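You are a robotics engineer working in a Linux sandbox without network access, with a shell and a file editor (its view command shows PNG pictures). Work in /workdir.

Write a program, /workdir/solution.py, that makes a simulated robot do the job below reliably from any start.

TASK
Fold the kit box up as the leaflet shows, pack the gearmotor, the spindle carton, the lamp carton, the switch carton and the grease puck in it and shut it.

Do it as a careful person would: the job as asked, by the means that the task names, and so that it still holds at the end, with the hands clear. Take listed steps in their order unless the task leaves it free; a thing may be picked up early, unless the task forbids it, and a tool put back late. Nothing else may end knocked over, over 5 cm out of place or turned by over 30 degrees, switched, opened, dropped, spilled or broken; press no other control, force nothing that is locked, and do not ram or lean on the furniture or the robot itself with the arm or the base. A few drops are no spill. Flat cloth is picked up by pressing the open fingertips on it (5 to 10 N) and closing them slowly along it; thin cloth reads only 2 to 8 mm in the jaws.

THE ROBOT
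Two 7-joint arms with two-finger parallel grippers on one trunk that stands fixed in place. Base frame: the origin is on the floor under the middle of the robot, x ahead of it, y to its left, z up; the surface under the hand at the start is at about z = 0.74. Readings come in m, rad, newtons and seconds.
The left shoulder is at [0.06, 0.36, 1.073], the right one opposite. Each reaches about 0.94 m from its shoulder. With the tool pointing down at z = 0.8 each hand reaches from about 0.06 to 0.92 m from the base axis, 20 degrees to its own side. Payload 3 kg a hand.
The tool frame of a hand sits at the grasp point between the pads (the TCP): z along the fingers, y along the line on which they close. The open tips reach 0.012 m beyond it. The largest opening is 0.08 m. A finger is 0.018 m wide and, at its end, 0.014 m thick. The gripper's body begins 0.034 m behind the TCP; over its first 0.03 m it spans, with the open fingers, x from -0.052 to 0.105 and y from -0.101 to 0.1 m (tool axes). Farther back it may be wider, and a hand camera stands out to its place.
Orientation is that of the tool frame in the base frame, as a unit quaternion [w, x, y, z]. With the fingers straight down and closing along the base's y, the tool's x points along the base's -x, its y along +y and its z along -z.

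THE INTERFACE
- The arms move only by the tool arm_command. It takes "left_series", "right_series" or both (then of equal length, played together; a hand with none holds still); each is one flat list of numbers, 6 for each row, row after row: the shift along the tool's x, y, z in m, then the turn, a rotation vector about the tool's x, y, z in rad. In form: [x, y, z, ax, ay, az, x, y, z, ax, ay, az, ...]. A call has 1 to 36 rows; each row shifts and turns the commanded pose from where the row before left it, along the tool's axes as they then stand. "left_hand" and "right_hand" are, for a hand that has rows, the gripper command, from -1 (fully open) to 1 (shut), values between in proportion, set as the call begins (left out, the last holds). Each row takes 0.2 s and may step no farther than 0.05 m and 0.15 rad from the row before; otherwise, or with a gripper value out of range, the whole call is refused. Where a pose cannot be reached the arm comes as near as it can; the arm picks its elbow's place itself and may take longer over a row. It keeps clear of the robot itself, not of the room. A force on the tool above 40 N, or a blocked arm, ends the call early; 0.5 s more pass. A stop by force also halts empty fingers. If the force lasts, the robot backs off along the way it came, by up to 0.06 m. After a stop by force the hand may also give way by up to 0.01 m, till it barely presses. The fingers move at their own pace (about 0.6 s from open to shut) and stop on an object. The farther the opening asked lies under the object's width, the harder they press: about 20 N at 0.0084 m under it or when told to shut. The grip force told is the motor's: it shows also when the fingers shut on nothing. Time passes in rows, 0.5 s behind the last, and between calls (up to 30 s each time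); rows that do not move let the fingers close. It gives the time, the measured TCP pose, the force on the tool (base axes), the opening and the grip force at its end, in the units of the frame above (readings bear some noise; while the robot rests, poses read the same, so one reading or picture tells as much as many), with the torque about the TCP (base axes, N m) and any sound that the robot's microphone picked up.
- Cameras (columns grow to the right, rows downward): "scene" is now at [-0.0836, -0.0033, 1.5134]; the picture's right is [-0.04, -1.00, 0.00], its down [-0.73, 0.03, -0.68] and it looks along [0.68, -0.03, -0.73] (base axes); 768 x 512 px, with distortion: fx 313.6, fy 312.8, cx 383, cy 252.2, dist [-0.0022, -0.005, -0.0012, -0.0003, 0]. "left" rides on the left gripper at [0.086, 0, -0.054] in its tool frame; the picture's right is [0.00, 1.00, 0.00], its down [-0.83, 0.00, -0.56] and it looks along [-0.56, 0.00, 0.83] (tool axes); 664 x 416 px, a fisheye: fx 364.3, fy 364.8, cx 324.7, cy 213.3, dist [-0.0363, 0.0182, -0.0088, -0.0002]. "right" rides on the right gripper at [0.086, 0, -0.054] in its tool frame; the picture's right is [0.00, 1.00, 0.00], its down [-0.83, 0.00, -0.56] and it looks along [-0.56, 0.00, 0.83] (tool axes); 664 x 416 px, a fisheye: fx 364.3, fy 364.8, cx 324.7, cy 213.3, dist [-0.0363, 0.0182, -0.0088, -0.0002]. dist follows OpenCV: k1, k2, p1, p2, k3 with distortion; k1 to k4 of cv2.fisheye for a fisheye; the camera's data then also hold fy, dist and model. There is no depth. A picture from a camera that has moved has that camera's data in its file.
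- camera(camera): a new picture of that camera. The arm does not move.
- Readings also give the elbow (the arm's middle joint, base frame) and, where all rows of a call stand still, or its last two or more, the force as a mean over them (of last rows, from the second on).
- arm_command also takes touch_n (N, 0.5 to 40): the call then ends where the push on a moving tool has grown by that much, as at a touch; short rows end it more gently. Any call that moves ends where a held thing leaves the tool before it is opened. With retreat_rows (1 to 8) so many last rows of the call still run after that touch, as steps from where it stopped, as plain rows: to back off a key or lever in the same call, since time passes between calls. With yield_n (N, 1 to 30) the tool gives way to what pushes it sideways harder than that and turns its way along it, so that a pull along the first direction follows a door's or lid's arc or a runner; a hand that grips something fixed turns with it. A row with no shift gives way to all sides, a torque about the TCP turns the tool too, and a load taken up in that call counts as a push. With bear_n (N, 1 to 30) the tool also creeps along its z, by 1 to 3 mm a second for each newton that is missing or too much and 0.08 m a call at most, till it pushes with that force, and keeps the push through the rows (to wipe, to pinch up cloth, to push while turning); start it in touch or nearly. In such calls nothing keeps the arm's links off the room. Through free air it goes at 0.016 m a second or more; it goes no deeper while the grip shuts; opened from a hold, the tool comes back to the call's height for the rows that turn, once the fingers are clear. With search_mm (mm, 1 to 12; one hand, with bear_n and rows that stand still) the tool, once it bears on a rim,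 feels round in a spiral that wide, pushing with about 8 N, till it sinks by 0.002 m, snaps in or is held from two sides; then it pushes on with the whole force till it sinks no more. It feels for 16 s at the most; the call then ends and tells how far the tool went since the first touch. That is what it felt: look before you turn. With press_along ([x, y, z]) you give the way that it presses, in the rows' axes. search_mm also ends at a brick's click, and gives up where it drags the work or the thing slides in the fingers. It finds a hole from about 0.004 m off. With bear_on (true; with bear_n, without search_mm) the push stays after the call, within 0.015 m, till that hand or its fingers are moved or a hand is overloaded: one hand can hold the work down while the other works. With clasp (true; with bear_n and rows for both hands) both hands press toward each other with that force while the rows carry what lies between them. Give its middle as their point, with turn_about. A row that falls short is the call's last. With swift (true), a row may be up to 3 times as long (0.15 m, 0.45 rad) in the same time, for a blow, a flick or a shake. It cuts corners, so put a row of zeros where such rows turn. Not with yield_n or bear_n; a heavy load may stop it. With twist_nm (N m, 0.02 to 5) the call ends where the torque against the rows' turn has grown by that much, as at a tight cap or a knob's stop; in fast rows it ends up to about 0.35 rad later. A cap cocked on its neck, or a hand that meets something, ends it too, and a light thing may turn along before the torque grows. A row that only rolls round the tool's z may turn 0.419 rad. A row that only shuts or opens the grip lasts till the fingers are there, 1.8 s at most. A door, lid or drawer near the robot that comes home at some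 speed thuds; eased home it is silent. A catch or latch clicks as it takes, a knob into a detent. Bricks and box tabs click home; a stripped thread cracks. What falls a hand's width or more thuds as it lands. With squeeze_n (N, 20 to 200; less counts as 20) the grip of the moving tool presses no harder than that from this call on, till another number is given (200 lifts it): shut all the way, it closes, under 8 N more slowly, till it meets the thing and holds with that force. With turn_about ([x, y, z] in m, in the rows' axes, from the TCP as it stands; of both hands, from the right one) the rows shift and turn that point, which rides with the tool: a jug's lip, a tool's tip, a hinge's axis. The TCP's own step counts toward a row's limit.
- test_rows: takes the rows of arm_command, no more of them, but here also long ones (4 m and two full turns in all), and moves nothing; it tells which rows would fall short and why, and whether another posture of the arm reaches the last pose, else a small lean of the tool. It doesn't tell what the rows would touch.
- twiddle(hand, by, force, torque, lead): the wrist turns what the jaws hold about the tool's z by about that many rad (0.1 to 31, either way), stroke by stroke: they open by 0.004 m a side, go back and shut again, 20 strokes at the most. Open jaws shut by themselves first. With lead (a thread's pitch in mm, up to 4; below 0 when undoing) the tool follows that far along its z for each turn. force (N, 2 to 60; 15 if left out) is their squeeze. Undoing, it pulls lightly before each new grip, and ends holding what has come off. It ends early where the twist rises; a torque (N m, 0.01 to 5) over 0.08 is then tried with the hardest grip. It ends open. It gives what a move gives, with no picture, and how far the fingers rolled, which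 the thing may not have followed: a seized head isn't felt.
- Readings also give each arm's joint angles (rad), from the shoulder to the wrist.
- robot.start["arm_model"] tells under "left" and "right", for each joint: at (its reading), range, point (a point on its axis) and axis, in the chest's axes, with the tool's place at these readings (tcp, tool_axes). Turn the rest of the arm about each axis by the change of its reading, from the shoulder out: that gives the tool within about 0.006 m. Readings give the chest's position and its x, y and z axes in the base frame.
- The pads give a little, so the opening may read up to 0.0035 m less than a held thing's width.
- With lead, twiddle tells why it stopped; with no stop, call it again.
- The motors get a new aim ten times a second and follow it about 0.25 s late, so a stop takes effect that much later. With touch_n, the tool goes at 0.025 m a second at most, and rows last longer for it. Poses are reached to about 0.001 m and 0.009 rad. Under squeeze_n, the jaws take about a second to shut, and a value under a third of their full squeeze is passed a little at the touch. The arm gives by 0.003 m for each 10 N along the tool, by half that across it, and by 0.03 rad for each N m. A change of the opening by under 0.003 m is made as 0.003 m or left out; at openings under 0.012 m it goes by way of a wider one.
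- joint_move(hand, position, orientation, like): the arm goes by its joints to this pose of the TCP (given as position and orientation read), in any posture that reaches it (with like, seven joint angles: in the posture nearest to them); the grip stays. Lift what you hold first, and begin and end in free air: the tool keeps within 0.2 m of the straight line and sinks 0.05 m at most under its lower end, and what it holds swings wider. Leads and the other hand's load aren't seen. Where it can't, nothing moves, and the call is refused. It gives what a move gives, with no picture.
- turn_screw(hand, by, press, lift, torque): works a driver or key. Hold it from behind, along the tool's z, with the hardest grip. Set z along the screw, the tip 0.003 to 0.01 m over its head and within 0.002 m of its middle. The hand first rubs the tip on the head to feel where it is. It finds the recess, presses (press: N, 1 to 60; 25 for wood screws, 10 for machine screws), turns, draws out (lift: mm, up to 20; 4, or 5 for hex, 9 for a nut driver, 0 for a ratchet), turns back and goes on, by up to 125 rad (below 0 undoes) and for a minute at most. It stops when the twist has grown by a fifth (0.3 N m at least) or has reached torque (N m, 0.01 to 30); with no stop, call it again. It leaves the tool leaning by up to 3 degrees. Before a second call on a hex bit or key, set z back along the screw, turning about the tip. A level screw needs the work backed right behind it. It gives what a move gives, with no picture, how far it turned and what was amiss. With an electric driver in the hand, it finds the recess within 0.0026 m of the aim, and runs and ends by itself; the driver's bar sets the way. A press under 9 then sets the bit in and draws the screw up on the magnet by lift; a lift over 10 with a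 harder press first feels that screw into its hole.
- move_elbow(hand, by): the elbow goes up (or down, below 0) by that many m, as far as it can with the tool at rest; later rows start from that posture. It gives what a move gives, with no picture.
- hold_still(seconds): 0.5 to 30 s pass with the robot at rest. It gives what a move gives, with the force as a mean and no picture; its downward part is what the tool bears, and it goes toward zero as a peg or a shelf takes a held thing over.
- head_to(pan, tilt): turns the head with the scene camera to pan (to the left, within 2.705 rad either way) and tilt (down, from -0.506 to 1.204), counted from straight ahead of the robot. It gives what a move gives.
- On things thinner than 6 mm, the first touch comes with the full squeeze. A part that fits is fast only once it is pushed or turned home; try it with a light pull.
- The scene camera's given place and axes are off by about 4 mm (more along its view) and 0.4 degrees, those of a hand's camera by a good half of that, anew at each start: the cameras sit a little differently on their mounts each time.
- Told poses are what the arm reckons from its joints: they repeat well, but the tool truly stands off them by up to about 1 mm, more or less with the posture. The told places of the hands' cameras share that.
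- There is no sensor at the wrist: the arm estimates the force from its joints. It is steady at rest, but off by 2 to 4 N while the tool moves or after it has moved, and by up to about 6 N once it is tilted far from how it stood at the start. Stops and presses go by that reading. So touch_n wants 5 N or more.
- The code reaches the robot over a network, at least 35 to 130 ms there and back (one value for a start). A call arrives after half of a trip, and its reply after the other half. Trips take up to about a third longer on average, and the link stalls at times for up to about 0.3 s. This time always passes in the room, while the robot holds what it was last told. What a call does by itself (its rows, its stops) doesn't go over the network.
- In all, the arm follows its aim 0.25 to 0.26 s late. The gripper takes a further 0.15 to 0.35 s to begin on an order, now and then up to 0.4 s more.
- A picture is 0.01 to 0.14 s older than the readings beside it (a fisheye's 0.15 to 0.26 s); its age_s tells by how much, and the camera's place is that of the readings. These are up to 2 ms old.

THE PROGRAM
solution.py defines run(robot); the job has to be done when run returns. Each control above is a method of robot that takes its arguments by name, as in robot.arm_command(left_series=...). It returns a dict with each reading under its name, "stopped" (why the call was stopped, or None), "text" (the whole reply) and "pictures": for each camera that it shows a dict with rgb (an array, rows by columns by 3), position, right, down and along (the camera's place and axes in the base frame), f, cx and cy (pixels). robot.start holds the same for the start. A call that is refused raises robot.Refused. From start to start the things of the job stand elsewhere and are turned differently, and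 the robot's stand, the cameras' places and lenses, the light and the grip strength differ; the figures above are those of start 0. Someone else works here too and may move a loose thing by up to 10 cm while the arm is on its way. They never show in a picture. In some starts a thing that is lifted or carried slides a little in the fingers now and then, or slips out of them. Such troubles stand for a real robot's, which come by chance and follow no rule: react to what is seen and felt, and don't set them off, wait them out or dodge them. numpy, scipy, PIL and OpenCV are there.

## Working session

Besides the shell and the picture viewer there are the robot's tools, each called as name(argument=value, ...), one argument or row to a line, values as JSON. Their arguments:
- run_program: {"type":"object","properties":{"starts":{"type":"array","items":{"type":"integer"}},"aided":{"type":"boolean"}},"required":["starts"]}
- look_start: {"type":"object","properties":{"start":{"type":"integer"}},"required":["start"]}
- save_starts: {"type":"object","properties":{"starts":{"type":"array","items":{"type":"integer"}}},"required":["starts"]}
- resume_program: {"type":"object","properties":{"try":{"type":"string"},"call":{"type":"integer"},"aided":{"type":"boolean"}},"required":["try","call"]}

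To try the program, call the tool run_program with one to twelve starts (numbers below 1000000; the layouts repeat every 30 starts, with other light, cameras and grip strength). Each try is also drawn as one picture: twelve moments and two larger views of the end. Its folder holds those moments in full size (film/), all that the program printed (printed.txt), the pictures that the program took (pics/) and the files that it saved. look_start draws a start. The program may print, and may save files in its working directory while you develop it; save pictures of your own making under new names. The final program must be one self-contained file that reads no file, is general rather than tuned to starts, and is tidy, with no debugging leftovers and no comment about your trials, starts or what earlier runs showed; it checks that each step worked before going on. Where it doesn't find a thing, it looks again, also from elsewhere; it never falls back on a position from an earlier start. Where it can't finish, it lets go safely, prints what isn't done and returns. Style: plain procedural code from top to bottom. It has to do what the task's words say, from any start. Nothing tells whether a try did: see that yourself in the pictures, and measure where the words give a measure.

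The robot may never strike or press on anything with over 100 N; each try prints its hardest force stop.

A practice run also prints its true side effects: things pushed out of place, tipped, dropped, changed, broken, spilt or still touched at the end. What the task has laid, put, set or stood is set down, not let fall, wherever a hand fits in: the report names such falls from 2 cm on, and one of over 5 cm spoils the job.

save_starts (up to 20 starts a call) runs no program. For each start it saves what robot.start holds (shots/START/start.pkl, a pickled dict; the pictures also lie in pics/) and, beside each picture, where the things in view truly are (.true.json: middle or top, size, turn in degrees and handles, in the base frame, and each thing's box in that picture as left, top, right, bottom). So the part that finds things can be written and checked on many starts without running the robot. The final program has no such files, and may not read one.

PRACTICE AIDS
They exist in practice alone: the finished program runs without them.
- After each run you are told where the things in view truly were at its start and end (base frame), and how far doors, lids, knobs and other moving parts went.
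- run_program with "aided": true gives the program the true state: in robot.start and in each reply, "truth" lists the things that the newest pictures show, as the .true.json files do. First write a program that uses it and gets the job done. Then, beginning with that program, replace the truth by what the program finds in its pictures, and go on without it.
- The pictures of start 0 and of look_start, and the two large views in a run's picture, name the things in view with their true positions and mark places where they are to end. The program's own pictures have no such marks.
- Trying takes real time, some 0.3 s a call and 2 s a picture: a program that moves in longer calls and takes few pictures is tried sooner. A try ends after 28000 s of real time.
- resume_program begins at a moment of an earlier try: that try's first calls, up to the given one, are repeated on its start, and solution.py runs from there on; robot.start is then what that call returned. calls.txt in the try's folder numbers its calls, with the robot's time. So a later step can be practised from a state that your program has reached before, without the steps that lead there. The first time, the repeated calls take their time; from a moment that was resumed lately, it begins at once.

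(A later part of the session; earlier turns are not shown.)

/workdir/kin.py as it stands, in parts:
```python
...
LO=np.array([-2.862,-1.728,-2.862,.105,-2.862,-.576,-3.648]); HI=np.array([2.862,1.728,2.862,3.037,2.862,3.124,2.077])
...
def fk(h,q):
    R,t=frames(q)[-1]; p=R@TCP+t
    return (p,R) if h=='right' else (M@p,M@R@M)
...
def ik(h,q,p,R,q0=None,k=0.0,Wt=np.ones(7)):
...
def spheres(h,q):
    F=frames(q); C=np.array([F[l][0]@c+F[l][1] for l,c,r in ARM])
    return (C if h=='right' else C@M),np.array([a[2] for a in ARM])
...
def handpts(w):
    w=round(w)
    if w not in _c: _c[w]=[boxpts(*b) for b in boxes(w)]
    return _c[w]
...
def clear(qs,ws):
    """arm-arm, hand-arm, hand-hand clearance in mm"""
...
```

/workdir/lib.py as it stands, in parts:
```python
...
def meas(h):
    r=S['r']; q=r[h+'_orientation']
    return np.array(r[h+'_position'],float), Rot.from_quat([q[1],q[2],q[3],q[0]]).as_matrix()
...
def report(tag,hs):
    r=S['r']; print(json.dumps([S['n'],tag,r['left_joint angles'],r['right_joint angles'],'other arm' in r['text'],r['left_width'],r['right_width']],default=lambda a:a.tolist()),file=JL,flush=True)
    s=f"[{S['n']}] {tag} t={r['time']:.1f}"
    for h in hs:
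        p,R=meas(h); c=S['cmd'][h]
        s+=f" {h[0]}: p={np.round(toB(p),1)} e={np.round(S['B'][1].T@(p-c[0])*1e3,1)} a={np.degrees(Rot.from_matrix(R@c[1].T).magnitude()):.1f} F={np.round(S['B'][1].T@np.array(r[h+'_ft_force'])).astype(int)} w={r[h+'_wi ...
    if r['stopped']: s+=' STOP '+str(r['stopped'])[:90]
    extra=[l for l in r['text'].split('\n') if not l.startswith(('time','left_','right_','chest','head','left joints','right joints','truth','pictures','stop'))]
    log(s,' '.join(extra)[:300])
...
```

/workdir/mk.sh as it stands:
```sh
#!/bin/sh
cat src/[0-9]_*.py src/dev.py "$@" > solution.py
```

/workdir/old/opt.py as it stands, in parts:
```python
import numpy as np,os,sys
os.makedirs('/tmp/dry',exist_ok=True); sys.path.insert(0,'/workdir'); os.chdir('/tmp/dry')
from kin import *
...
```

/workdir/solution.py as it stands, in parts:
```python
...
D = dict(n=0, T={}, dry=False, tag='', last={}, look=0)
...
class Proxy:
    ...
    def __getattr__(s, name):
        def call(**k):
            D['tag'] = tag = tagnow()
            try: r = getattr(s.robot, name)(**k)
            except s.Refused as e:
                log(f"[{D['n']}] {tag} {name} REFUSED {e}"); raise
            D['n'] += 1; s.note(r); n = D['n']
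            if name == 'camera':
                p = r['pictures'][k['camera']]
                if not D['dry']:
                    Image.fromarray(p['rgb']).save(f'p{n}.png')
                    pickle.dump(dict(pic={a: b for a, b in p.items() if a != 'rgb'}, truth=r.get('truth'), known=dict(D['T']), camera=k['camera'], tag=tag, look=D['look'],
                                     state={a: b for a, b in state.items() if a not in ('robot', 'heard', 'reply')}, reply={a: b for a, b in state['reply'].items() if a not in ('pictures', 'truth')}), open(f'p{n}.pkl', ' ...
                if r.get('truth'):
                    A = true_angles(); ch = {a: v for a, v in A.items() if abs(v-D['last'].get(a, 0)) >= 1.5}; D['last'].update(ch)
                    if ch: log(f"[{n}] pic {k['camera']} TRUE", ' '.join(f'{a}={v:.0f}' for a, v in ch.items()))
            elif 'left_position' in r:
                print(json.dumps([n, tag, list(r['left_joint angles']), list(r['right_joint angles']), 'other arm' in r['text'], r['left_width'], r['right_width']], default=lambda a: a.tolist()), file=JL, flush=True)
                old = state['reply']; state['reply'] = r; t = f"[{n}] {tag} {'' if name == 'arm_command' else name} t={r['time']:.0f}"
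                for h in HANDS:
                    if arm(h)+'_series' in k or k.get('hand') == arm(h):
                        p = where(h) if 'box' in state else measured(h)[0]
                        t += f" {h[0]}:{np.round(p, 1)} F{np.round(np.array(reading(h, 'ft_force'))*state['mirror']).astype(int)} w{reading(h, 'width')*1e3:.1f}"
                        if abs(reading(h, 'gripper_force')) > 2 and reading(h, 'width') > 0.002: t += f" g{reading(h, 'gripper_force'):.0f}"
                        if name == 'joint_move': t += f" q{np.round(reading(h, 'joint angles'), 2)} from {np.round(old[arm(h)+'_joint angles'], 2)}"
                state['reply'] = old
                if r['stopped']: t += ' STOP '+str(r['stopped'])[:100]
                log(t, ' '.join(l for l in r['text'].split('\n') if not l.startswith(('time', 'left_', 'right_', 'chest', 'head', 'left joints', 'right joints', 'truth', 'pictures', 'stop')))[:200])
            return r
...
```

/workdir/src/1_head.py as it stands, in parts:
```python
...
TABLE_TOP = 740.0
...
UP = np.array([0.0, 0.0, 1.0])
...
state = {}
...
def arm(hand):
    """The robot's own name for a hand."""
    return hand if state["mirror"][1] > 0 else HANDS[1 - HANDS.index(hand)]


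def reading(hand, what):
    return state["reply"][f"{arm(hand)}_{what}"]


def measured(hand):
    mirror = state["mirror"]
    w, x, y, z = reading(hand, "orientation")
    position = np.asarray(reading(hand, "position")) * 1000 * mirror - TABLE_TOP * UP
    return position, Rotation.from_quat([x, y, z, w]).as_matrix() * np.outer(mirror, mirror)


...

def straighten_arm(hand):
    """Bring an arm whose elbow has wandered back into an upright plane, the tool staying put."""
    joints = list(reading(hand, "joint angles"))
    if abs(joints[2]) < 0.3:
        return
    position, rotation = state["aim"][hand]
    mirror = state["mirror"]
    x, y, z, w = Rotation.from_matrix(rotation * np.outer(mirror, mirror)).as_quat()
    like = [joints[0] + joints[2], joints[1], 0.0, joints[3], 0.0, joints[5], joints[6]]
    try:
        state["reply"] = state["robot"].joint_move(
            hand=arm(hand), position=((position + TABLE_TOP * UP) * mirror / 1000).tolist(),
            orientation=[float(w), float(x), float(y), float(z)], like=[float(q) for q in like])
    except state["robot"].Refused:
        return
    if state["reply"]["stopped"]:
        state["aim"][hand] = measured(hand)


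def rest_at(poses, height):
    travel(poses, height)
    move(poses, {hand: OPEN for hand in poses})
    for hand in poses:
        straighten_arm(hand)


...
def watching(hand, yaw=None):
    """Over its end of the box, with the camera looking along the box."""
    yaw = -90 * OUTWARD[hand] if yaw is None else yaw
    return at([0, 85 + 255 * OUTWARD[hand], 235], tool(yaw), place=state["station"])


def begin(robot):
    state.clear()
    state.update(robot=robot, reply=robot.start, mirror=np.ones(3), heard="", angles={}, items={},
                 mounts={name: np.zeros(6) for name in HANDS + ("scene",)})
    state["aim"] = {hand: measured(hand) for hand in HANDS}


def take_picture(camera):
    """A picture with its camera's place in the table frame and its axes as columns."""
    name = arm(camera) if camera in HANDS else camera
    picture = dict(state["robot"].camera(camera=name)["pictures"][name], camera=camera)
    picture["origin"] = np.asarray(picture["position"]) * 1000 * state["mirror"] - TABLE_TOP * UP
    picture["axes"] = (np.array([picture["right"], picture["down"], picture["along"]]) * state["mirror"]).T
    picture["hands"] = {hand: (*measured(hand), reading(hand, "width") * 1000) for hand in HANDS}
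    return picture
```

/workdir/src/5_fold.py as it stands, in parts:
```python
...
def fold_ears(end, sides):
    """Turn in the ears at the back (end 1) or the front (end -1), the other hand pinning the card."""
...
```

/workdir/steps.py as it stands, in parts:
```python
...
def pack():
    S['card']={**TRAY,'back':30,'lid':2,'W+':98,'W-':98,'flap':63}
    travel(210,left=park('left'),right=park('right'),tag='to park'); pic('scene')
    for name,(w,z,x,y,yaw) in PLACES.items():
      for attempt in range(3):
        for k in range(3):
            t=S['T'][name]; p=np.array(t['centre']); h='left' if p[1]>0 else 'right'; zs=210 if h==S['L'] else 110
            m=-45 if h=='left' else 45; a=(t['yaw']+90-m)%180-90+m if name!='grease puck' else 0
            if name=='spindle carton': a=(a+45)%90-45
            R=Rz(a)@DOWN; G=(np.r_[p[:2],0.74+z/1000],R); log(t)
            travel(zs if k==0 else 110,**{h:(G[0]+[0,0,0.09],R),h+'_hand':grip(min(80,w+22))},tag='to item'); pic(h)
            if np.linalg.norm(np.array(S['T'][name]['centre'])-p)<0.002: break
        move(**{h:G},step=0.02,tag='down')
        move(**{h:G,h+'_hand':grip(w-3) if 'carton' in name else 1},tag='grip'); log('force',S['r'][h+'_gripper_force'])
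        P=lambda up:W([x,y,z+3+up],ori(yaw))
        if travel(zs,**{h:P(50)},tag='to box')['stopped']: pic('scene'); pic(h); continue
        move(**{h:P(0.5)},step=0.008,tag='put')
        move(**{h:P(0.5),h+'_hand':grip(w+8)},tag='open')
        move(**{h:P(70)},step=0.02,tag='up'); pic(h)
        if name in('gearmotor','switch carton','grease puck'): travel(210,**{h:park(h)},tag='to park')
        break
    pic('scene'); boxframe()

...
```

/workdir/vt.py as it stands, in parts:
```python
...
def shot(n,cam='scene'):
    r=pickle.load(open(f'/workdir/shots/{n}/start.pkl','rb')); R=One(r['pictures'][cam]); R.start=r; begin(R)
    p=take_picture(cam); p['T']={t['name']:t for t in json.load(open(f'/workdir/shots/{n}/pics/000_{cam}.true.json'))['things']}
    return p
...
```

```bash
cd /workdir; cp fake.py old/fake0.py; cat > fake.py <<'E'
"""dry robot: ideal tracking, reports clearances"""
import sys,json,pickle,os,numpy as np,importlib.util
from kin import *
H=('left','right')
class Refused(Exception): pass
class Fake:
    Refused=Refused
    def __init__(s,n,v=1):
        s.start=pickle.load(open(f'/workdir/shots/{n}/start.pkl','rb')); s.v=v
        s.truth=json.load(open(f'/workdir/shots/{n}/pics/000_scene.true.json'))['things']
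        s.start['truth']=s.truth; s.t=0; s.n=0; s.low=[]; s.keep=False
        s.q={h:np.array(s.start[h+'_joint angles']) for h in H}; s.w={h:80. for h in H}
        s.cmd={h:fk(h,s.q[h]) for h in H}; s.out=[]; s.tag=lambda:''
        s.start.update(s.reply())
    def reply(s,text=''):
        r={'stopped':None,'text':text,'time':s.t,'truth':s.truth}
        for h in H:
            p,R=fk(h,s.q[h]); x=Rot.from_matrix(R).as_quat()
            r.update({h+'_position':p,h+'_orientation':np.r_[x[3],x[:3]],h+'_ft_force':np.zeros(3),h+'_wrist_torque':np.zeros(3),h+'_width':s.w[h]/1000,h+'_gripper_force':0,h+'_joint angles':s.q[h].tolist()})
        return r
    def arm_command(s,left_series=None,right_series=None,left_hand=None,right_hand=None,swift=False,**k):
        ser={h:np.reshape(v,(-1,6)) for h,v in zip(H,(left_series,right_series)) if v is not None}
        for h,g in zip(H,(left_hand,right_hand)):
            if g is not None: assert h in ser and -1<=g<=1; s.w[h]=40*(1-g)
        n=len(next(iter(ser.values()))); assert 1<=n<=36; m=np.full(6,999.); err=0; f=3 if swift else 1
        for i in range(n):
            for h in ser:
                r=ser[h][i]; assert np.linalg.norm(r[:3])<=.05*f and np.linalg.norm(r[3:])<=.15*f,r
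                p,R=s.cmd[h]; s.cmd[h]=p,R=(p+R@r[:3],R@Rot.from_rotvec(r[3:]).as_matrix())
                low=min((np.array([[x,y*(s.w[h]/2+13.5),12] for x in(-9,9) for y in(-1,1)])/1000@R.T+p)[:,2])
                s.q[h],e=ik(h,s.q[h],p+[0,0,max(0,.74-low)],R); err=max(err,e)
            if i%2==0 or i==n-1:
                body=[]
                for h in H:
                    p,R=fk(h,s.q[h]); X=np.vstack(handpts(s.w[h])[6:])/1000@R.T+p; body.append((X[:,2].min()-.74)*1000)
                    if s.keep and h in ser:
                        C,r=spheres(h,s.q[h]); D=np.array([[1,0,0],[0,0,-1],[.7,0,-.7],[0,.7,-.7],[0,-.7,-.7],[-.7,0,-.7],[.7,.7,0],[.7,-.7,0]])
                        X=np.vstack([np.vstack(handpts(s.w[h]))/1000@R.T+p,(C[:,None]+r[:,None,None]*D).reshape(-1,3)])*1000-[0,0,740]
                        s.low.append((s.tag(),X[X[:,2]<270].astype(np.float32)))
                lim=min(np.minimum(s.q[h]-LO,HI-s.q[h]).min() for h in H)
                m=np.minimum(m,np.r_[clear(s.q,s.w),min(body),lim*100,min(abs(s.q[h][5]) for h in H)*100])
        s.t+=n*.2+.6; s.n+=1
        bad=m[0]<20 or m[1]<12 or m[2]<10 or m[3]<6 or m[4]<8 or err>1e-3
        s.out.append((s.n,s.tag(),m,err,bad))
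        if s.v==2 or (s.v and bad): print(s.n,s.tag(),'aa %d ha %d hh %d tab %d lim %d q6 %d'%tuple(m),'err %.0f'%(err*1e3),'BAD' if bad else '',*([np.round(s.q[h],1) for h in H] if m[4]<8 or err>1e-3 or s.v==2 else []))
        return s.reply()
    def joint_move(s,hand,position,orientation,like):
        w,x,y,z=orientation; R=Rot.from_quat([x,y,z,w]).as_matrix(); p=np.array(position)
        q=s.q[hand]; d=np.array(like)-q; d*=min(1,0.55/(abs(d).max()+1e-9))
        s.q[hand],e=ik(hand,q+d,p,R); s.cmd[hand]=(p,R); s.n+=1; s.t+=1.5; return s.reply()
    def head_to(s,**k): s.n+=1; return s.reply()
    def camera(s,camera):
        s.n+=1; return {'pictures':{camera:s.start['pictures'][camera]},'truth':s.truth}
    def hold_still(s,seconds): s.t+=seconds; s.n+=1; return s.reply()
def load(f='/workdir/solution.py'):
    os.makedirs('/tmp/dry',exist_ok=True); os.chdir('/tmp/dry')
    sp=importlib.util.spec_from_file_location('sol',f); m=importlib.util.module_from_spec(sp); sp.loader.exec_module(m); m.D['dry']=True
    return m
E
sed -i 's/    joints = list(reading(hand, "joint angles"))\n//' src/1_head.py; python3 - <<'E'
s=open('/workdir/src/1_head.py').read()
a=s.index('def straighten_arm'); b=s.index('def rest_at')
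s=s[:a]+'''def straighten_arm(hand):
    """Bring an arm whose elbow has wandered back into an upright plane, the tool staying put."""
    position, rotation = state["aim"][hand]
    mirror = state["mirror"]
    x, y, z, w = Rotation.from_matrix(rotation * np.outer(mirror, mirror)).as_quat().tolist()
    for _ in range(4):
        joints = [float(angle) for angle in reading(hand, "joint angles")]
        if abs(joints[2]) < 0.25:
            return
        try:
            state["reply"] = state["robot"].joint_move(
                hand=arm(hand), position=((position + TABLE_TOP * UP) * mirror / 1000).tolist(), orientation=[w, x, y, z],
                like=[joints[0] + joints[2], joints[1], 0.0, joints[3], 0.0, joints[5], joints[6]])
        except state["robot"].Refused:
            return
        if state["reply"]["stopped"]:
            state["aim"] = {name: measured(name) for name in HANDS}
            return


'''+s[b:]
open('/workdir/src/1_head.py','w').write(s)
E
./mk.sh; cat > d1.py <<'E'
import sys; from fake import *
m=load()
STEPS=[('farS',m.fold_far_side),('nearS',m.fold_near_side),('bears',lambda:m.fold_ears(1,(1,-1))),('fears',lambda:m.fold_ears(-1,(1,-1))),('raise',m.raise_front_wall),('roll',m.roll_front_wall),
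 ('farW',m.fold_far_wing),('nearW',m.fold_near_wing),('flap',m.fold_flap),('back',m.raise_back_wall),('shut',m.shut_lid)]
def go(x,y,yaw,v=1,keep=False,only=None):
    R=Fake(4,0); R.tag=lambda:m.D['tag']; m.begin(m.Proxy(R)); m.state['box']=np.array([x,y,yaw]); m.state['station']=np.array([x,y,0.])
    home=lambda:m.rest_at({h:m.watching(h) for h in H},235)
    home(); R.v=v; R.keep=keep; res={}
    for n,f in STEPS:
        if only and n not in only: continue
        i=len(R.out); j=len(R.low); f(); home(); o=R.out[i:]
        res[n]=(np.min([a[2] for a in o],0),max(a[3] for a in o)*1e3,np.vstack([a[1] for a in R.low[j:]])-[x,y,0] if keep else None)
    return res,R
if __name__=='__main__':
    x,y,yaw=map(float,sys.argv[1:4]); res,R=go(x,y,yaw,int(sys.argv[4]),True,sys.argv[5:])
    for n,(c,e,X) in res.items():
        far=X[:,0]-X[:,2]*np.tan(np.radians(27)); lo=X[X[:,2]<42]
        print(n,'aa ha hh tab lim q6',np.round(c).astype(int),'err %.0f'%e,'far %.0f at y=%.0f z=%.0f'%(far.max(),*X[far.argmax(),1:]),'low x %.0f..%.0f y %.0f..%.0f'%(lo[:,0].min(),lo[:,0].max(),lo[:,1].min(),lo[:,1].max()))
    print('calls',R.n,'time',round(R.t)); pickle.dump({n:r[2][r[2][:,2]<60] for n,r in res.items()},open('/tmp/foot.pkl','wb'))
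E
time python3 d1.py 560 -110 0 1
```

```text
49 sweep_ear:645 aa 84 ha 83 hh 41 tab 35 lim 0 q6 29 err 9 BAD [ 0.6  0.7 -0.   2.   0.1  0.4  0.5] [-0.   0.7  0.5  1.9  2.6 -0.6 -2.3]
50 sweep_ear:646 aa 98 ha 89 hh 42 tab 46 lim 0 q6 40 err 5 BAD [ 0.6  0.7 -0.   2.   0.1  0.4  0.5] [-0.3  0.6  0.6  2.1  2.7 -0.5 -2.5]
51 nudge_side:654 aa 47 ha 63 hh 76 tab 46 lim 0 q6 44 err 0 BAD [ 0.6  0.7 -0.   2.   0.1  0.4  0.5] [ 0.1  0.6  0.4  2.1  2.6 -0.5 -2.2]
52 nudge_side:655 aa 48 ha 57 hh 51 tab 46 lim 0 q6 44 err 6 BAD [ 0.6  0.7 -0.   2.   0.1  0.4  0.5] [ 0.1  0.5  0.4  2.1  2.8 -0.6 -2.3]
53 let_go:540 aa 61 ha 57 hh 67 tab 46 lim 0 q6 44 err 0 BAD [ 0.6  0.6 -0.   2.   0.1  0.5  0.5] [ 0.1  0.5  0.4  2.1  2.8 -0.6 -2.3]
54 go:11 aa 65 ha 70 hh 18 tab 109 lim 0 q6 55 err 346 BAD [ 0.4  0.  -0.1  2.3  0.   0.8 -1.3] [-0.8  1.   1.6  1.5  2.3 -0.6 -3.6]
55 go:11 aa 365 ha 293 hh 999 tab 268 lim 0 q6 57 err 346 BAD [ 0.4  0.  -0.1  2.3  0.   0.8 -1.3] [-0.8  1.   1.6  1.5  2.3 -0.6 -3.6]
60 raise_front_wall:682 aa 249 ha 181 hh 135 tab 39 lim 0 q6 51 err 538 BAD [ 0.8  0.8 -0.1  1.7  0.4  0.5  0.5] [-0.8  1.6  1.6  1.2  2.  -0.6 -3.6]
61 raise_front_wall:683 aa 239 ha 171 hh 125 tab 30 lim 0 q6 50 err 438 BAD [ 0.8  0.8 -0.1  1.7  0.4  0.5  0.5] [-0.7  1.6  1.6  1.2  2.  -0.6 -3.6]
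62 raise_front_wall:684 aa 239 ha 170 hh 124 tab 30 lim 0 q6 50 err 527 BAD [ 0.8  0.8 -0.1  1.7  0.4  0.5  0.5] [-0.8  1.5  1.8  1.2  2.1 -0.6 -3.6]
63 raise_front_wall:684 aa 288 ha 245 hh 999 tab 30 lim 0 q6 50 err 598 BAD [ 0.8  0.8 -0.1  1.7  0.4  0.5  0.5] [-0.9  1.5  2.   1.1  2.1 -0.6 -3.6]
64 raise_front_wall:695 aa 288 ha 335 hh 999 tab 30 lim 0 q6 50 err 1012 BAD [ 0.8  0.8 -0.1  1.7  0.4  0.5  0.5] [-1.2  1.7  2.7  1.2  2.3 -0.6 -3.6]
65 raise_front_wall:695 aa 128 ha 119 hh 162 tab 24 lim 0 q6 50 err 1100 BAD [ 0.8  0.8 -0.1  1.7  0.4  0.5  0.5] [-0.8  0.8  0.9  2.3  1.3 -0.6 -3.3]
66 raise_front_wall:697 aa 129 ha 120 hh 163 tab 24 lim 0 q6 50 err 0 BAD [ 0.8  0.8 -0.1  1.7  0.4  0.5  0.5] [-0.8  0.9  0.9  2.3  1.3 -0.6 -3.1]
67 raise_front_wall:698 aa 136 ha 126 hh 87 tab 28 lim 0 q6 50 err 367 BAD [ 0.8  0.8 -0.1  1.7  0.4  0.5  0.5] [-1.1  1.5  1.6  1.8  2.  -0.6 -3.6]
68 raise_front_wall:699 aa 240 ha 153 hh 102 tab 30 lim 0 q6 50 err 565 BAD [ 0.8  0.8 -0.1  1.7  0.4  0.5  0.5] [-1.2  1.7  2.1  1.6  2.1 -0.6 -3.6]
69 let_go:540 aa 290 ha 312 hh 999 tab 30 lim 0 q6 50 err 0 BAD [ 0.8  0.8 -0.1  1.7  0.3  0.5  0.5] [-1.2  1.7  2.1  1.6  2.1 -0.6 -3.6]
70 go:11 aa 290 ha 293 hh 999 tab 92 lim 0 q6 57 err 867 BAD [ 0.5  0.  -0.2  2.3  0.   0.8 -1.3] [-0.8  1.   1.6  1.5  2.3 -0.6 -3.6]
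71 go:11 aa 365 ha 293 hh 999 tab 269 lim 0 q6 57 err 346 BAD [ 0.5  0.  -0.2  2.3  0.   0.8 -1.3] [-0.8  1.   1.6  1.5  2.3 -0.6 -3.6]
76 roll_front_wall:720 aa 320 ha 260 hh 202 tab 24 lim 0 q6 46 err 346 BAD [ 0.7  0.7 -0.2  2.   0.2  0.5  0.4] [-0.5  0.9  0.6  1.7  2.9 -0.6 -3. ]
77 roll_front_wall:721 aa 318 ha 257 hh 206 tab 24 lim 0 q6 45 err 0 BAD [ 0.7  0.7 -0.2  2.   0.3  0.5  0.4] [-0.5  0.9  0.6  1.7  2.9 -0.6 -3. ]
78 roll_front_wall:722 aa 218 ha 156 hh 110 tab 29 lim 0 q6 45 err 57 BAD [ 0.7  0.7 -0.2  2.   0.3  0.5  0.4] [-0.4  0.8  0.6  1.7  2.9 -0.6 -2.8]
79 roll_front_wall:723 aa 174 ha 120 hh 60 tab 46 lim 0 q6 45 err 57 BAD [ 0.7  0.7 -0.2  2.   0.3  0.5  0.4] [-0.   0.8  0.4  1.6  2.9 -0.6 -2.7]
80 roll_front_wall:724 aa 141 ha 111 hh 50 tab 37 lim 0 q6 45 err 48 BAD [ 0.7  0.7 -0.2  2.   0.3  0.5  0.4] [ 0.2  0.9  0.2  1.5  2.9 -0.6 -2.6]
81 roll_front_wall:725 aa 135 ha 105 hh 44 tab 36 lim 0 q6 45 err 50 BAD [ 0.7  0.7 -0.2  2.   0.3  0.5  0.4] [ 0.2  0.9  0.2  1.5  2.9 -0.6 -2.6]
82 roll_front_wall:726 aa 139 ha 110 hh 48 tab 36 lim 0 q6 46 err 49 BAD [ 0.7  0.7 -0.2  2.   0.2  0.5  0.4] [ 0.2  0.9  0.2  1.5  2.9 -0.6 -2.6]
83 roll_front_wall:727 aa 141 ha 111 hh 50 tab 37 lim 0 q6 46 err 48 BAD [ 0.7  0.7 -0.2  2.   0.2  0.5  0.4] [ 0.2  0.9  0.2  1.5  2.9 -0.6 -2.6]
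84 press_tabs_home:734 aa 141 ha 111 hh 50 tab 29 lim 0 q6 46 err 47 BAD [ 0.7  0.7 -0.2  2.   0.2  0.5  0.4] [ 0.2  0.9  0.2  1.5  2.9 -0.6 -2.6]
85 press_tabs_home:735 aa 141 ha 111 hh 51 tab 29 lim 0 q6 46 err 45 BAD [ 0.7  0.7 -0.2  2.   0.2  0.5  0.4] [ 0.2  0.9  0.2  1.5  2.9 -0.6 -2.6]
86 press_tabs_home:736 aa 141 ha 111 hh 51 tab 29 lim 0 q6 46 err 45 BAD [ 0.7  0.7 -0.2  2.   0.2  0.5  0.4] [ 0.2  0.9  0.2  1.5  2.9 -0.6 -2.6]
87 press_tabs_home:737 aa 141 ha 111 hh 51 tab 29 lim 0 q6 46 err 45 BAD [ 0.7  0.7 -0.2  2.   0.2  0.5  0.4] [ 0.2  0.9  0.2  1.5  2.9 -0.6 -2.6]
88 press_tabs_home:738 aa 141 ha 99 hh 41 tab 36 lim 0 q6 46 err 82 BAD [ 0.7  0.7 -0.2  2.   0.2  0.5  0.4] [ 0.1  0.8  0.3  1.6  2.9 -0.6 -2.6]
89 roll_front_wall:729 aa 141 ha 101 hh 41 tab 72 lim 0 q6 49 err 0 BAD [ 0.8  0.5 -0.2  2.1  0.2  0.6  0.4] [ 0.1  0.8  0.3  1.6  2.9 -0.6 -2.6]
90 go:11 aa 141 ha 95 hh 28 tab 126 lim 0 q6 57 err 346 BAD [ 0.6  0.  -0.4  2.3  0.   0.8 -1.3] [-0.8  1.   1.6  1.5  2.3 -0.6 -3.6]
91 go:11 aa 364 ha 292 hh 999 tab 269 lim 0 q6 57 err 346 BAD [ 0.6  0.  -0.4  2.3  0.   0.8 -1.3] [-0.8  1.   1.6  1.5  2.3 -0.6 -3.6]
97 fold_panel:570 aa -25 ha 88 hh 52 tab 23 lim 0 q6 53 err 346 BAD [ 0.3  0.8 -0.   1.7  0.5  0.5 -0.2] [ 0.9  1.1  0.   1.2  2.9 -0.6 -2.6]
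98 fold_panel:571 aa -13 ha 95 hh 59 tab 14 lim 0 q6 52 err 0 BAD [ 0.3  0.8 -0.   1.7  0.5  0.5 -0.2] [ 0.9  1.1  0.   1.2  2.9 -0.6 -2.6]
99 fold_panel:573 aa -21 ha 87 hh 50 tab 14 lim 0 q6 50 err 0 BAD [ 0.3  0.8 -0.   1.8  0.5  0.5 -0.2] [ 0.9  1.1  0.   1.2  2.9 -0.6 -2.6]
100 fold_panel:575 aa -27 ha 80 hh 43 tab 14 lim 0 q6 48 err 0 BAD [ 0.3  0.8 -0.   1.8  0.5  0.5 -0.2] [ 0.9  1.1  0.   1.2  2.9 -0.6 -2.6]
101 fold_panel:587 aa -44 ha 64 hh 33 tab 14 lim 0 q6 48 err 0 BAD [ 0.3  0.7 -0.   1.9  0.5  0.5 -0.2] [ 0.9  1.1  0.   1.2  2.9 -0.6 -2.6]
102 fold_panel:590 aa -41 ha 68 hh 36 tab 13 lim 0 q6 50 err 0 BAD [ 0.2  0.9  0.   1.5  0.4  0.9 -0.4] [ 0.9  1.1  0.   1.2  2.9 -0.6 -2.6]
103 fold_panel:602 aa -68 ha 53 hh 11 tab 13 lim 0 q6 52 err 0 BAD [ 0.2  0.7  0.1  2.   0.5  0.5 -0.5] [ 0.9  1.1  0.   1.2  2.9 -0.6 -2.6]
105 fold_panel:608 aa -64 ha 52 hh 11 tab 14 lim 0 q6 55 err 0 BAD [ 0.2  0.7  0.   1.7  0.4  0.9 -0.4] [ 0.9  1.1  0.   1.2  2.9 -0.6 -2.6]
106 let_go:540 aa 2 ha 68 hh 54 tab 14 lim 0 q6 55 err 0 BAD [ 0.2  0.7  0.   1.7  0.4  0.9 -0.4] [ 0.9  1.   0.   1.2  2.9 -0.6 -2.6]
107 go:11 aa -32 ha 57 hh 9 tab 70 lim 0 q6 57 err 346 BAD [ 0.2  0.   0.   2.3 -0.   0.8 -1.3] [-0.8  1.   1.6  1.5  2.3 -0.6 -3.6]
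108 go:11 aa 366 ha 294 hh 999 tab 269 lim 0 q6 57 err 346 BAD [ 0.2  0.   0.   2.3 -0.   0.8 -1.3] [-0.8  1.   1.6  1.5  2.3 -0.6 -3.6]
113 fold_panel:570 aa -44 ha 54 hh 56 tab 14 lim 0 q6 57 err 346 BAD [ 0.1  0.7  0.2  1.9  0.3  0.8 -3.1] [ 0.6  1.1  0.4  1.2  2.9 -0.6 -2.1]
114 fold_panel:571 aa -42 ha 54 hh 73 tab 6 lim 0 q6 57 err 59 BAD [ 0.1  0.7  0.2  1.9  0.3  0.8 -3.1] [ 0.6  1.1  0.4  1.2  2.9 -0.6 -2.1]
115 fold_panel:573 aa -45 ha 49 hh 61 tab 5 lim 0 q6 57 err 66 BAD [ 0.1  0.7  0.2  1.9  0.3  0.8 -3.1] [ 0.6  1.1  0.4  1.2  2.9 -0.6 -2.2]
116 fold_panel:575 aa -47 ha 45 hh 52 tab 3 lim 0 q6 57 err 72 BAD [ 0.1  0.7  0.2  1.9  0.3  0.8 -3.1] [ 0.6  1.2  0.4  1.1  2.9 -0.6 -2.2]
117 fold_panel:587 aa -63 ha 20 hh 22 tab 3 lim 0 q6 57 err 112 BAD [ 0.1  0.7  0.2  1.9  0.3  0.8 -3.1] [ 0.6  1.1  0.5  1.   2.9 -0.6 -2.2]
118 fold_panel:590 aa -71 ha 26 hh 19 tab 16 lim 0 q6 44 err 108 BAD [ 0.1  0.7  0.2  1.9  0.3  0.8 -3.1] [ 0.8  1.   0.2  1.4  2.8 -0.4 -2. ]
119 fold_panel:602 aa -85 ha -11 hh -19 tab 4 lim 0 q6 45 err 118 BAD [ 0.1  0.7  0.2  1.9  0.3  0.8 -3.1] [ 0.6  1.4  0.4  0.6  2.9 -0.6 -2.3]
121 fold_panel:608 aa -83 ha -2 hh -11 tab 10 lim 0 q6 54 err 97 BAD [ 0.1  0.7  0.2  1.9  0.3  0.8 -3.1] [ 0.8  0.9  0.2  1.3  2.9 -0.5 -2.1]
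122 let_go:540 aa -48 ha 58 hh 44 tab 16 lim 0 q6 54 err 0 BAD [ 0.1  0.7  0.2  1.9  0.3  0.8 -3.1] [ 0.8  0.9  0.2  1.3  2.9 -0.5 -2.1]
123 go:11 aa -48 ha 46 hh 11 tab 78 lim 0 q6 57 err 346 BAD [ 0.1  0.   0.1  2.3 -0.   0.8 -1.3] [-0.8  1.   1.6  1.5  2.3 -0.6 -3.6]
124 go:11 aa 366 ha 294 hh 999 tab 268 lim 0 q6 57 err 346 BAD [ 0.1  0.   0.1  2.3 -0.   0.8 -1.3] [-0.8  1.   1.6  1.5  2.3 -0.6 -3.6]
129 fold_panel:570 aa 45 ha -4 hh 3 tab 34 lim 0 q6 57 err 346 BAD [ 0.1  0.5  0.1  2.2 -0.1  0.6 -1.3] [ 0.4  1.6  1.5  0.6  1.7 -0.6 -3.6]
130 fold_panel:571 aa 40 ha 2 hh 0 tab 21 lim 0 q6 57 err 264 BAD [ 0.1  0.5  0.1  2.2 -0.1  0.6 -1.3] [ 0.4  1.6  1.5  0.7  1.6 -0.6 -3.6]
131 fold_panel:573 aa 42 ha 3 hh -5 tab 26 lim 0 q6 57 err 0 BAD [ 0.1  0.5  0.1  2.2 -0.1  0.6 -1.3] [ 0.4  1.6  1.5  0.7  1.6 -0.6 -3.6]
132 fold_panel:575 aa 36 ha -1 hh -6 tab 26 lim 0 q6 57 err 0 BAD [ 0.1  0.5  0.1  2.2 -0.1  0.6 -1.3] [ 0.4  1.6  1.5  0.7  1.6 -0.6 -3.6]
133 fold_panel:587 aa 24 ha -4 hh -15 tab 26 lim 0 q6 57 err 0 BAD [ 0.1  0.5  0.1  2.2 -0.1  0.7 -1.3] [ 0.4  1.6  1.5  0.7  1.6 -0.6 -3.6]
134 fold_panel:590 aa 28 ha -2 hh -13 tab 27 lim 0 q6 45 err 0 BAD [-0.2  0.5  0.3  2.3  0.2  0.5 -1.7] [ 0.4  1.6  1.5  0.7  1.6 -0.6 -3.6]
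135 fold_panel:602 aa 21 ha -13 hh -24 tab 27 lim 0 q6 45 err 0 BAD [-0.1  0.5  0.3  2.3  0.2  0.5 -1.6] [ 0.4  1.6  1.5  0.7  1.6 -0.6 -3.6]
137 fold_panel:608 aa 27 ha -4 hh -24 tab 29 lim 0 q6 48 err 0 BAD [-0.2  0.5  0.3  2.3  0.2  0.5 -1.7] [ 0.4  1.6  1.5  0.7  1.6 -0.6 -3.6]
138 let_go:540 aa 50 ha 8 hh -7 tab 26 lim 0 q6 51 err 255 BAD [-0.2  0.5  0.3  2.3  0.2  0.5 -1.7] [ 0.4  1.6  1.6  0.5  1.8 -0.6 -3.6]
139 go:11 aa 37 ha -22 hh 0 tab 98 lim 0 q6 57 err 403 BAD [-0.2  0.   0.4  2.3 -0.   0.8 -1.3] [-0.8  1.   1.6  1.5  2.3 -0.6 -3.6]
140 go:11 aa 368 ha 296 hh 999 tab 268 lim 0 q6 57 err 346 BAD [-0.2  0.   0.4  2.3 -0.   0.8 -1.3] [-0.8  1.   1.6  1.5  2.3 -0.6 -3.6]
146 raise_back_wall:772 aa 213 ha 227 hh 202 tab 21 lim 0 q6 47 err 346 BAD [ 0.2  0.4  0.   2.3  0.8  0.5 -0.6] [-0.   1.1  0.7  1.5  2.3 -0.6 -3.6]
147 raise_back_wall:773 aa 198 ha 223 hh 215 tab 13 lim 0 q6 42 err 127 BAD [ 0.2  0.5  0.   2.3  0.9  0.4 -0.6] [-0.   1.1  0.7  1.5  2.3 -0.6 -3.6]
148 raise_back_wall:774 aa 198 ha 223 hh 215 tab 13 lim 0 q6 42 err 0 BAD [ 0.2  0.5  0.   2.3  0.9  0.4 -0.6] [-0.   1.1  0.7  1.5  2.3 -0.6 -3.6]
149 raise_back_wall:775 aa 84 ha 22 hh 129 tab 13 lim 0 q6 42 err 0 BAD [ 0.5  0.3 -0.2  2.3  0.4  0.5 -0. ] [-0.   1.1  0.7  1.5  2.3 -0.6 -3.6]
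150 raise_back_wall:775 aa 191 ha 173 hh 200 tab 13 lim 0 q6 45 err 0 BAD [ 0.4  0.4 -0.2  2.3  0.5  0.5 -0.2] [-0.   1.1  0.7  1.5  2.3 -0.6 -3.6]
151 raise_back_wall:776 aa 191 ha 183 hh 204 tab 13 lim 0 q6 45 err 0 BAD [ 0.4  0.3 -0.2  2.4  0.4  0.5 -0.1] [-0.   1.1  0.7  1.5  2.3 -0.6 -3.6]
152 raise_back_wall:777 aa 220 ha 182 hh 225 tab 13 lim 0 q6 54 err 0 BAD [ 0.2  0.6 -0.2  2.2  1.3  1.   0.5] [-0.   1.1  0.7  1.5  2.3 -0.6 -3.6]
153 raise_back_wall:778 aa 130 ha 50 hh 61 tab 13 lim 0 q6 57 err 0 BAD [0.3 0.6 0.1 2.1 1.7 1.1 0.5] [-0.   1.1  0.7  1.5  2.3 -0.6 -3.6]
154 raise_back_wall:778 aa 115 ha 34 hh 52 tab 13 lim 0 q6 57 err 0 BAD [0.3 0.6 0.1 2.1 1.7 1.  0.6] [-0.   1.1  0.7  1.5  2.3 -0.6 -3.6]
155 raise_back_wall:779 aa 130 ha 50 hh 61 tab 13 lim 0 q6 57 err 0 BAD [-0.   0.6 -0.1  2.2  1.4  1.5  0.4] [-0.   1.1  0.7  1.5  2.3 -0.6 -3.6]
156 raise_back_wall:780 aa 352 ha 276 hh 257 tab 26 lim 0 q6 57 err 173 BAD [-0.   0.6 -0.1  2.2  1.4  1.5  0.4] [-0.1  1.   0.8  1.5  2.4 -0.6 -3.6]
157 go:11 aa 366 ha 294 hh 233 tab 107 lim 0 q6 57 err 348 BAD [ 0.3  0.  -0.   2.3  0.   0.8 -1.3] [-0.8  1.   1.6  1.5  2.3 -0.6 -3.6]
158 go:11 aa 366 ha 294 hh 999 tab 268 lim 0 q6 57 err 346 BAD [ 0.3  0.  -0.   2.3  0.   0.8 -1.3] [-0.8  1.   1.6  1.5  2.3 -0.6 -3.6]
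163 shut_lid:797 aa 366 ha 294 hh 999 tab 14 lim 0 q6 57 err 394 BAD [ 0.   0.6 -0.2  2.2  1.3  1.2  0.4] [-0.8  1.4  1.3  1.7  2.  -0.6 -3.6]
164 shut_lid:798 aa 496 ha 460 hh 999 tab 13 lim 0 q6 57 err 151 BAD [ 0.   0.6 -0.2  2.2  1.3  1.2  0.4] [-0.7  1.4  1.3  1.7  2.  -0.6 -3.6]
165 shut_lid:799 aa 260 ha 183 hh 126 tab 13 lim 0 q6 57 err 0 BAD [0.3 0.6 0.1 2.1 1.7 0.9 0.5] [-0.7  1.4  1.3  1.7  2.  -0.6 -3.6]
166 shut_lid:801 aa 183 ha 95 hh 69 tab 13 lim 0 q6 41 err 0 BAD [ 0.5  0.6  0.2  2.   0.9  0.4 -0.2] [-0.7  1.4  1.3  1.7  2.  -0.6 -3.6]
167 shut_lid:802 aa 183 ha 96 hh 58 tab 13 lim 0 q6 41 err 0 BAD [ 0.5  0.6  0.2  2.   0.9  0.4 -0.2] [-0.7  1.4  1.3  1.7  2.  -0.6 -3.6]
168 shut_lid:803 aa 200 ha 112 hh 64 tab 17 lim 0 q6 41 err 245 BAD [ 0.5  0.6  0.2  2.   0.9  0.4 -0.2] [-0.8  1.2  1.4  1.7  2.1 -0.6 -3.6]
169 shut_lid:804 aa 189 ha 137 hh 66 tab 45 lim 0 q6 37 err 0 BAD [ 0.5  0.6  0.2  2.   0.9  0.4 -0.3] [-0.8  1.2  1.4  1.7  2.1 -0.6 -3.6]
170 shut_lid:805 aa 110 ha 58 hh 0 tab 45 lim 0 q6 37 err 212 BAD [ 0.5  0.6  0.2  2.   0.9  0.4 -0.3] [-0.5  1.1  1.1  1.7  2.2 -0.6 -3.6]
171 shut_lid:806 aa 102 ha 53 hh 3 tab 31 lim 0 q6 35 err 152 BAD [ 0.4  0.7  0.2  2.   1.   0.4 -0.3] [-0.5  1.1  1.1  1.7  2.2 -0.6 -3.6]
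172 shut_lid:807 aa 105 ha 56 hh 19 tab 24 lim 0 q6 34 err 152 BAD [ 0.4  0.7  0.2  2.   1.   0.3 -0.3] [-0.6  1.1  1.2  1.7  2.2 -0.6 -3.6]
173 shut_lid:808 aa 135 ha 74 hh 35 tab 28 lim 0 q6 35 err 0 BAD [ 0.4  0.3  0.1  2.1  0.8  0.6 -0.2] [-0.6  1.1  1.2  1.7  2.2 -0.6 -3.6]
174 shut_lid:811 aa 126 ha 48 hh 52 tab 54 lim 0 q6 55 err 151 BAD [ 0.4  0.3  0.1  2.1  0.8  0.6 -0.2] [-0.3  1.1  1.   1.6  2.3 -0.6 -3.6]
175 shut_lid:812 aa 129 ha 53 hh 2 tab 65 lim 0 q6 55 err 212 BAD [ 0.4  0.3  0.1  2.1  0.8  0.6 -0.2] [-0.4  1.   1.2  1.6  2.3 -0.6 -3.6]
176 go:11 aa 140 ha 68 hh -3 tab 182 lim 0 q6 57 err 353 BAD [ 0.3  0.  -0.   2.3  0.   0.8 -1.3] [-0.8  1.   1.6  1.5  2.3 -0.6 -3.6]
177 go:11 aa 366 ha 294 hh 999 tab 269 lim 0 q6 57 err 346 BAD [ 0.3  0.  -0.   2.3  0.   0.8 -1.3] [-0.8  1.   1.6  1.5  2.3 -0.6 -3.6]
farS aa ha hh tab lim q6 [35 45 16 17 61  3] err 0 far 194 at y=-98 z=32 low x -546..212 y -296..516
nearS aa ha hh tab lim q6 [28 60 26 18 51  0] err 0 far 154 at y=-40 z=19 low x -546..170 y -296..516
bears aa ha hh tab lim q6 [56 47 33 36 50  1] err 0 far 166 at y=143 z=51 low x -546..157 y -296..516
fears aa ha hh tab lim q6 [47 57 19 36  0  2] err 346 far 166 at y=-143 z=51 low x -546..157 y -296..516
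raise aa ha hh tab lim q6 [128 120  87  24   0  50] err 1100 far 204 at y=-277 z=156 low x -546..40 y -358..516
roll aa ha hh tab lim q6 [135  95  28  24   0  45] err 346 far 55 at y=-129 z=189 low x -546..50 y -341..516
farW aa ha hh tab lim q6 [-69  52  10  13   0  49] err 346 far 184 at y=359 z=26 low x -546..200 y -296..516
nearW aa ha hh tab lim q6 [-86 -11 -19   4   0  44] err 346 far 146 at y=300 z=19 low x -546..162 y -296..516
flap aa ha hh tab lim q6 [ 22 -22 -25  22   0  46] err 403 far 100 at y=252 z=112 low x -546..98 y -296..516
back aa ha hh tab lim q6 [84 22 53 14  0 42] err 348 far 113 at y=-26 z=49 low x -546..101 y -296..516
shut aa ha hh tab lim q6 [103  48  -3  13   0  35] err 394 far 129 at y=-184 z=94 low x -546..81 y -296..516
calls 181 time 469
real	0m5.381s
user	0m5.441s
sys	0m0.042s
```

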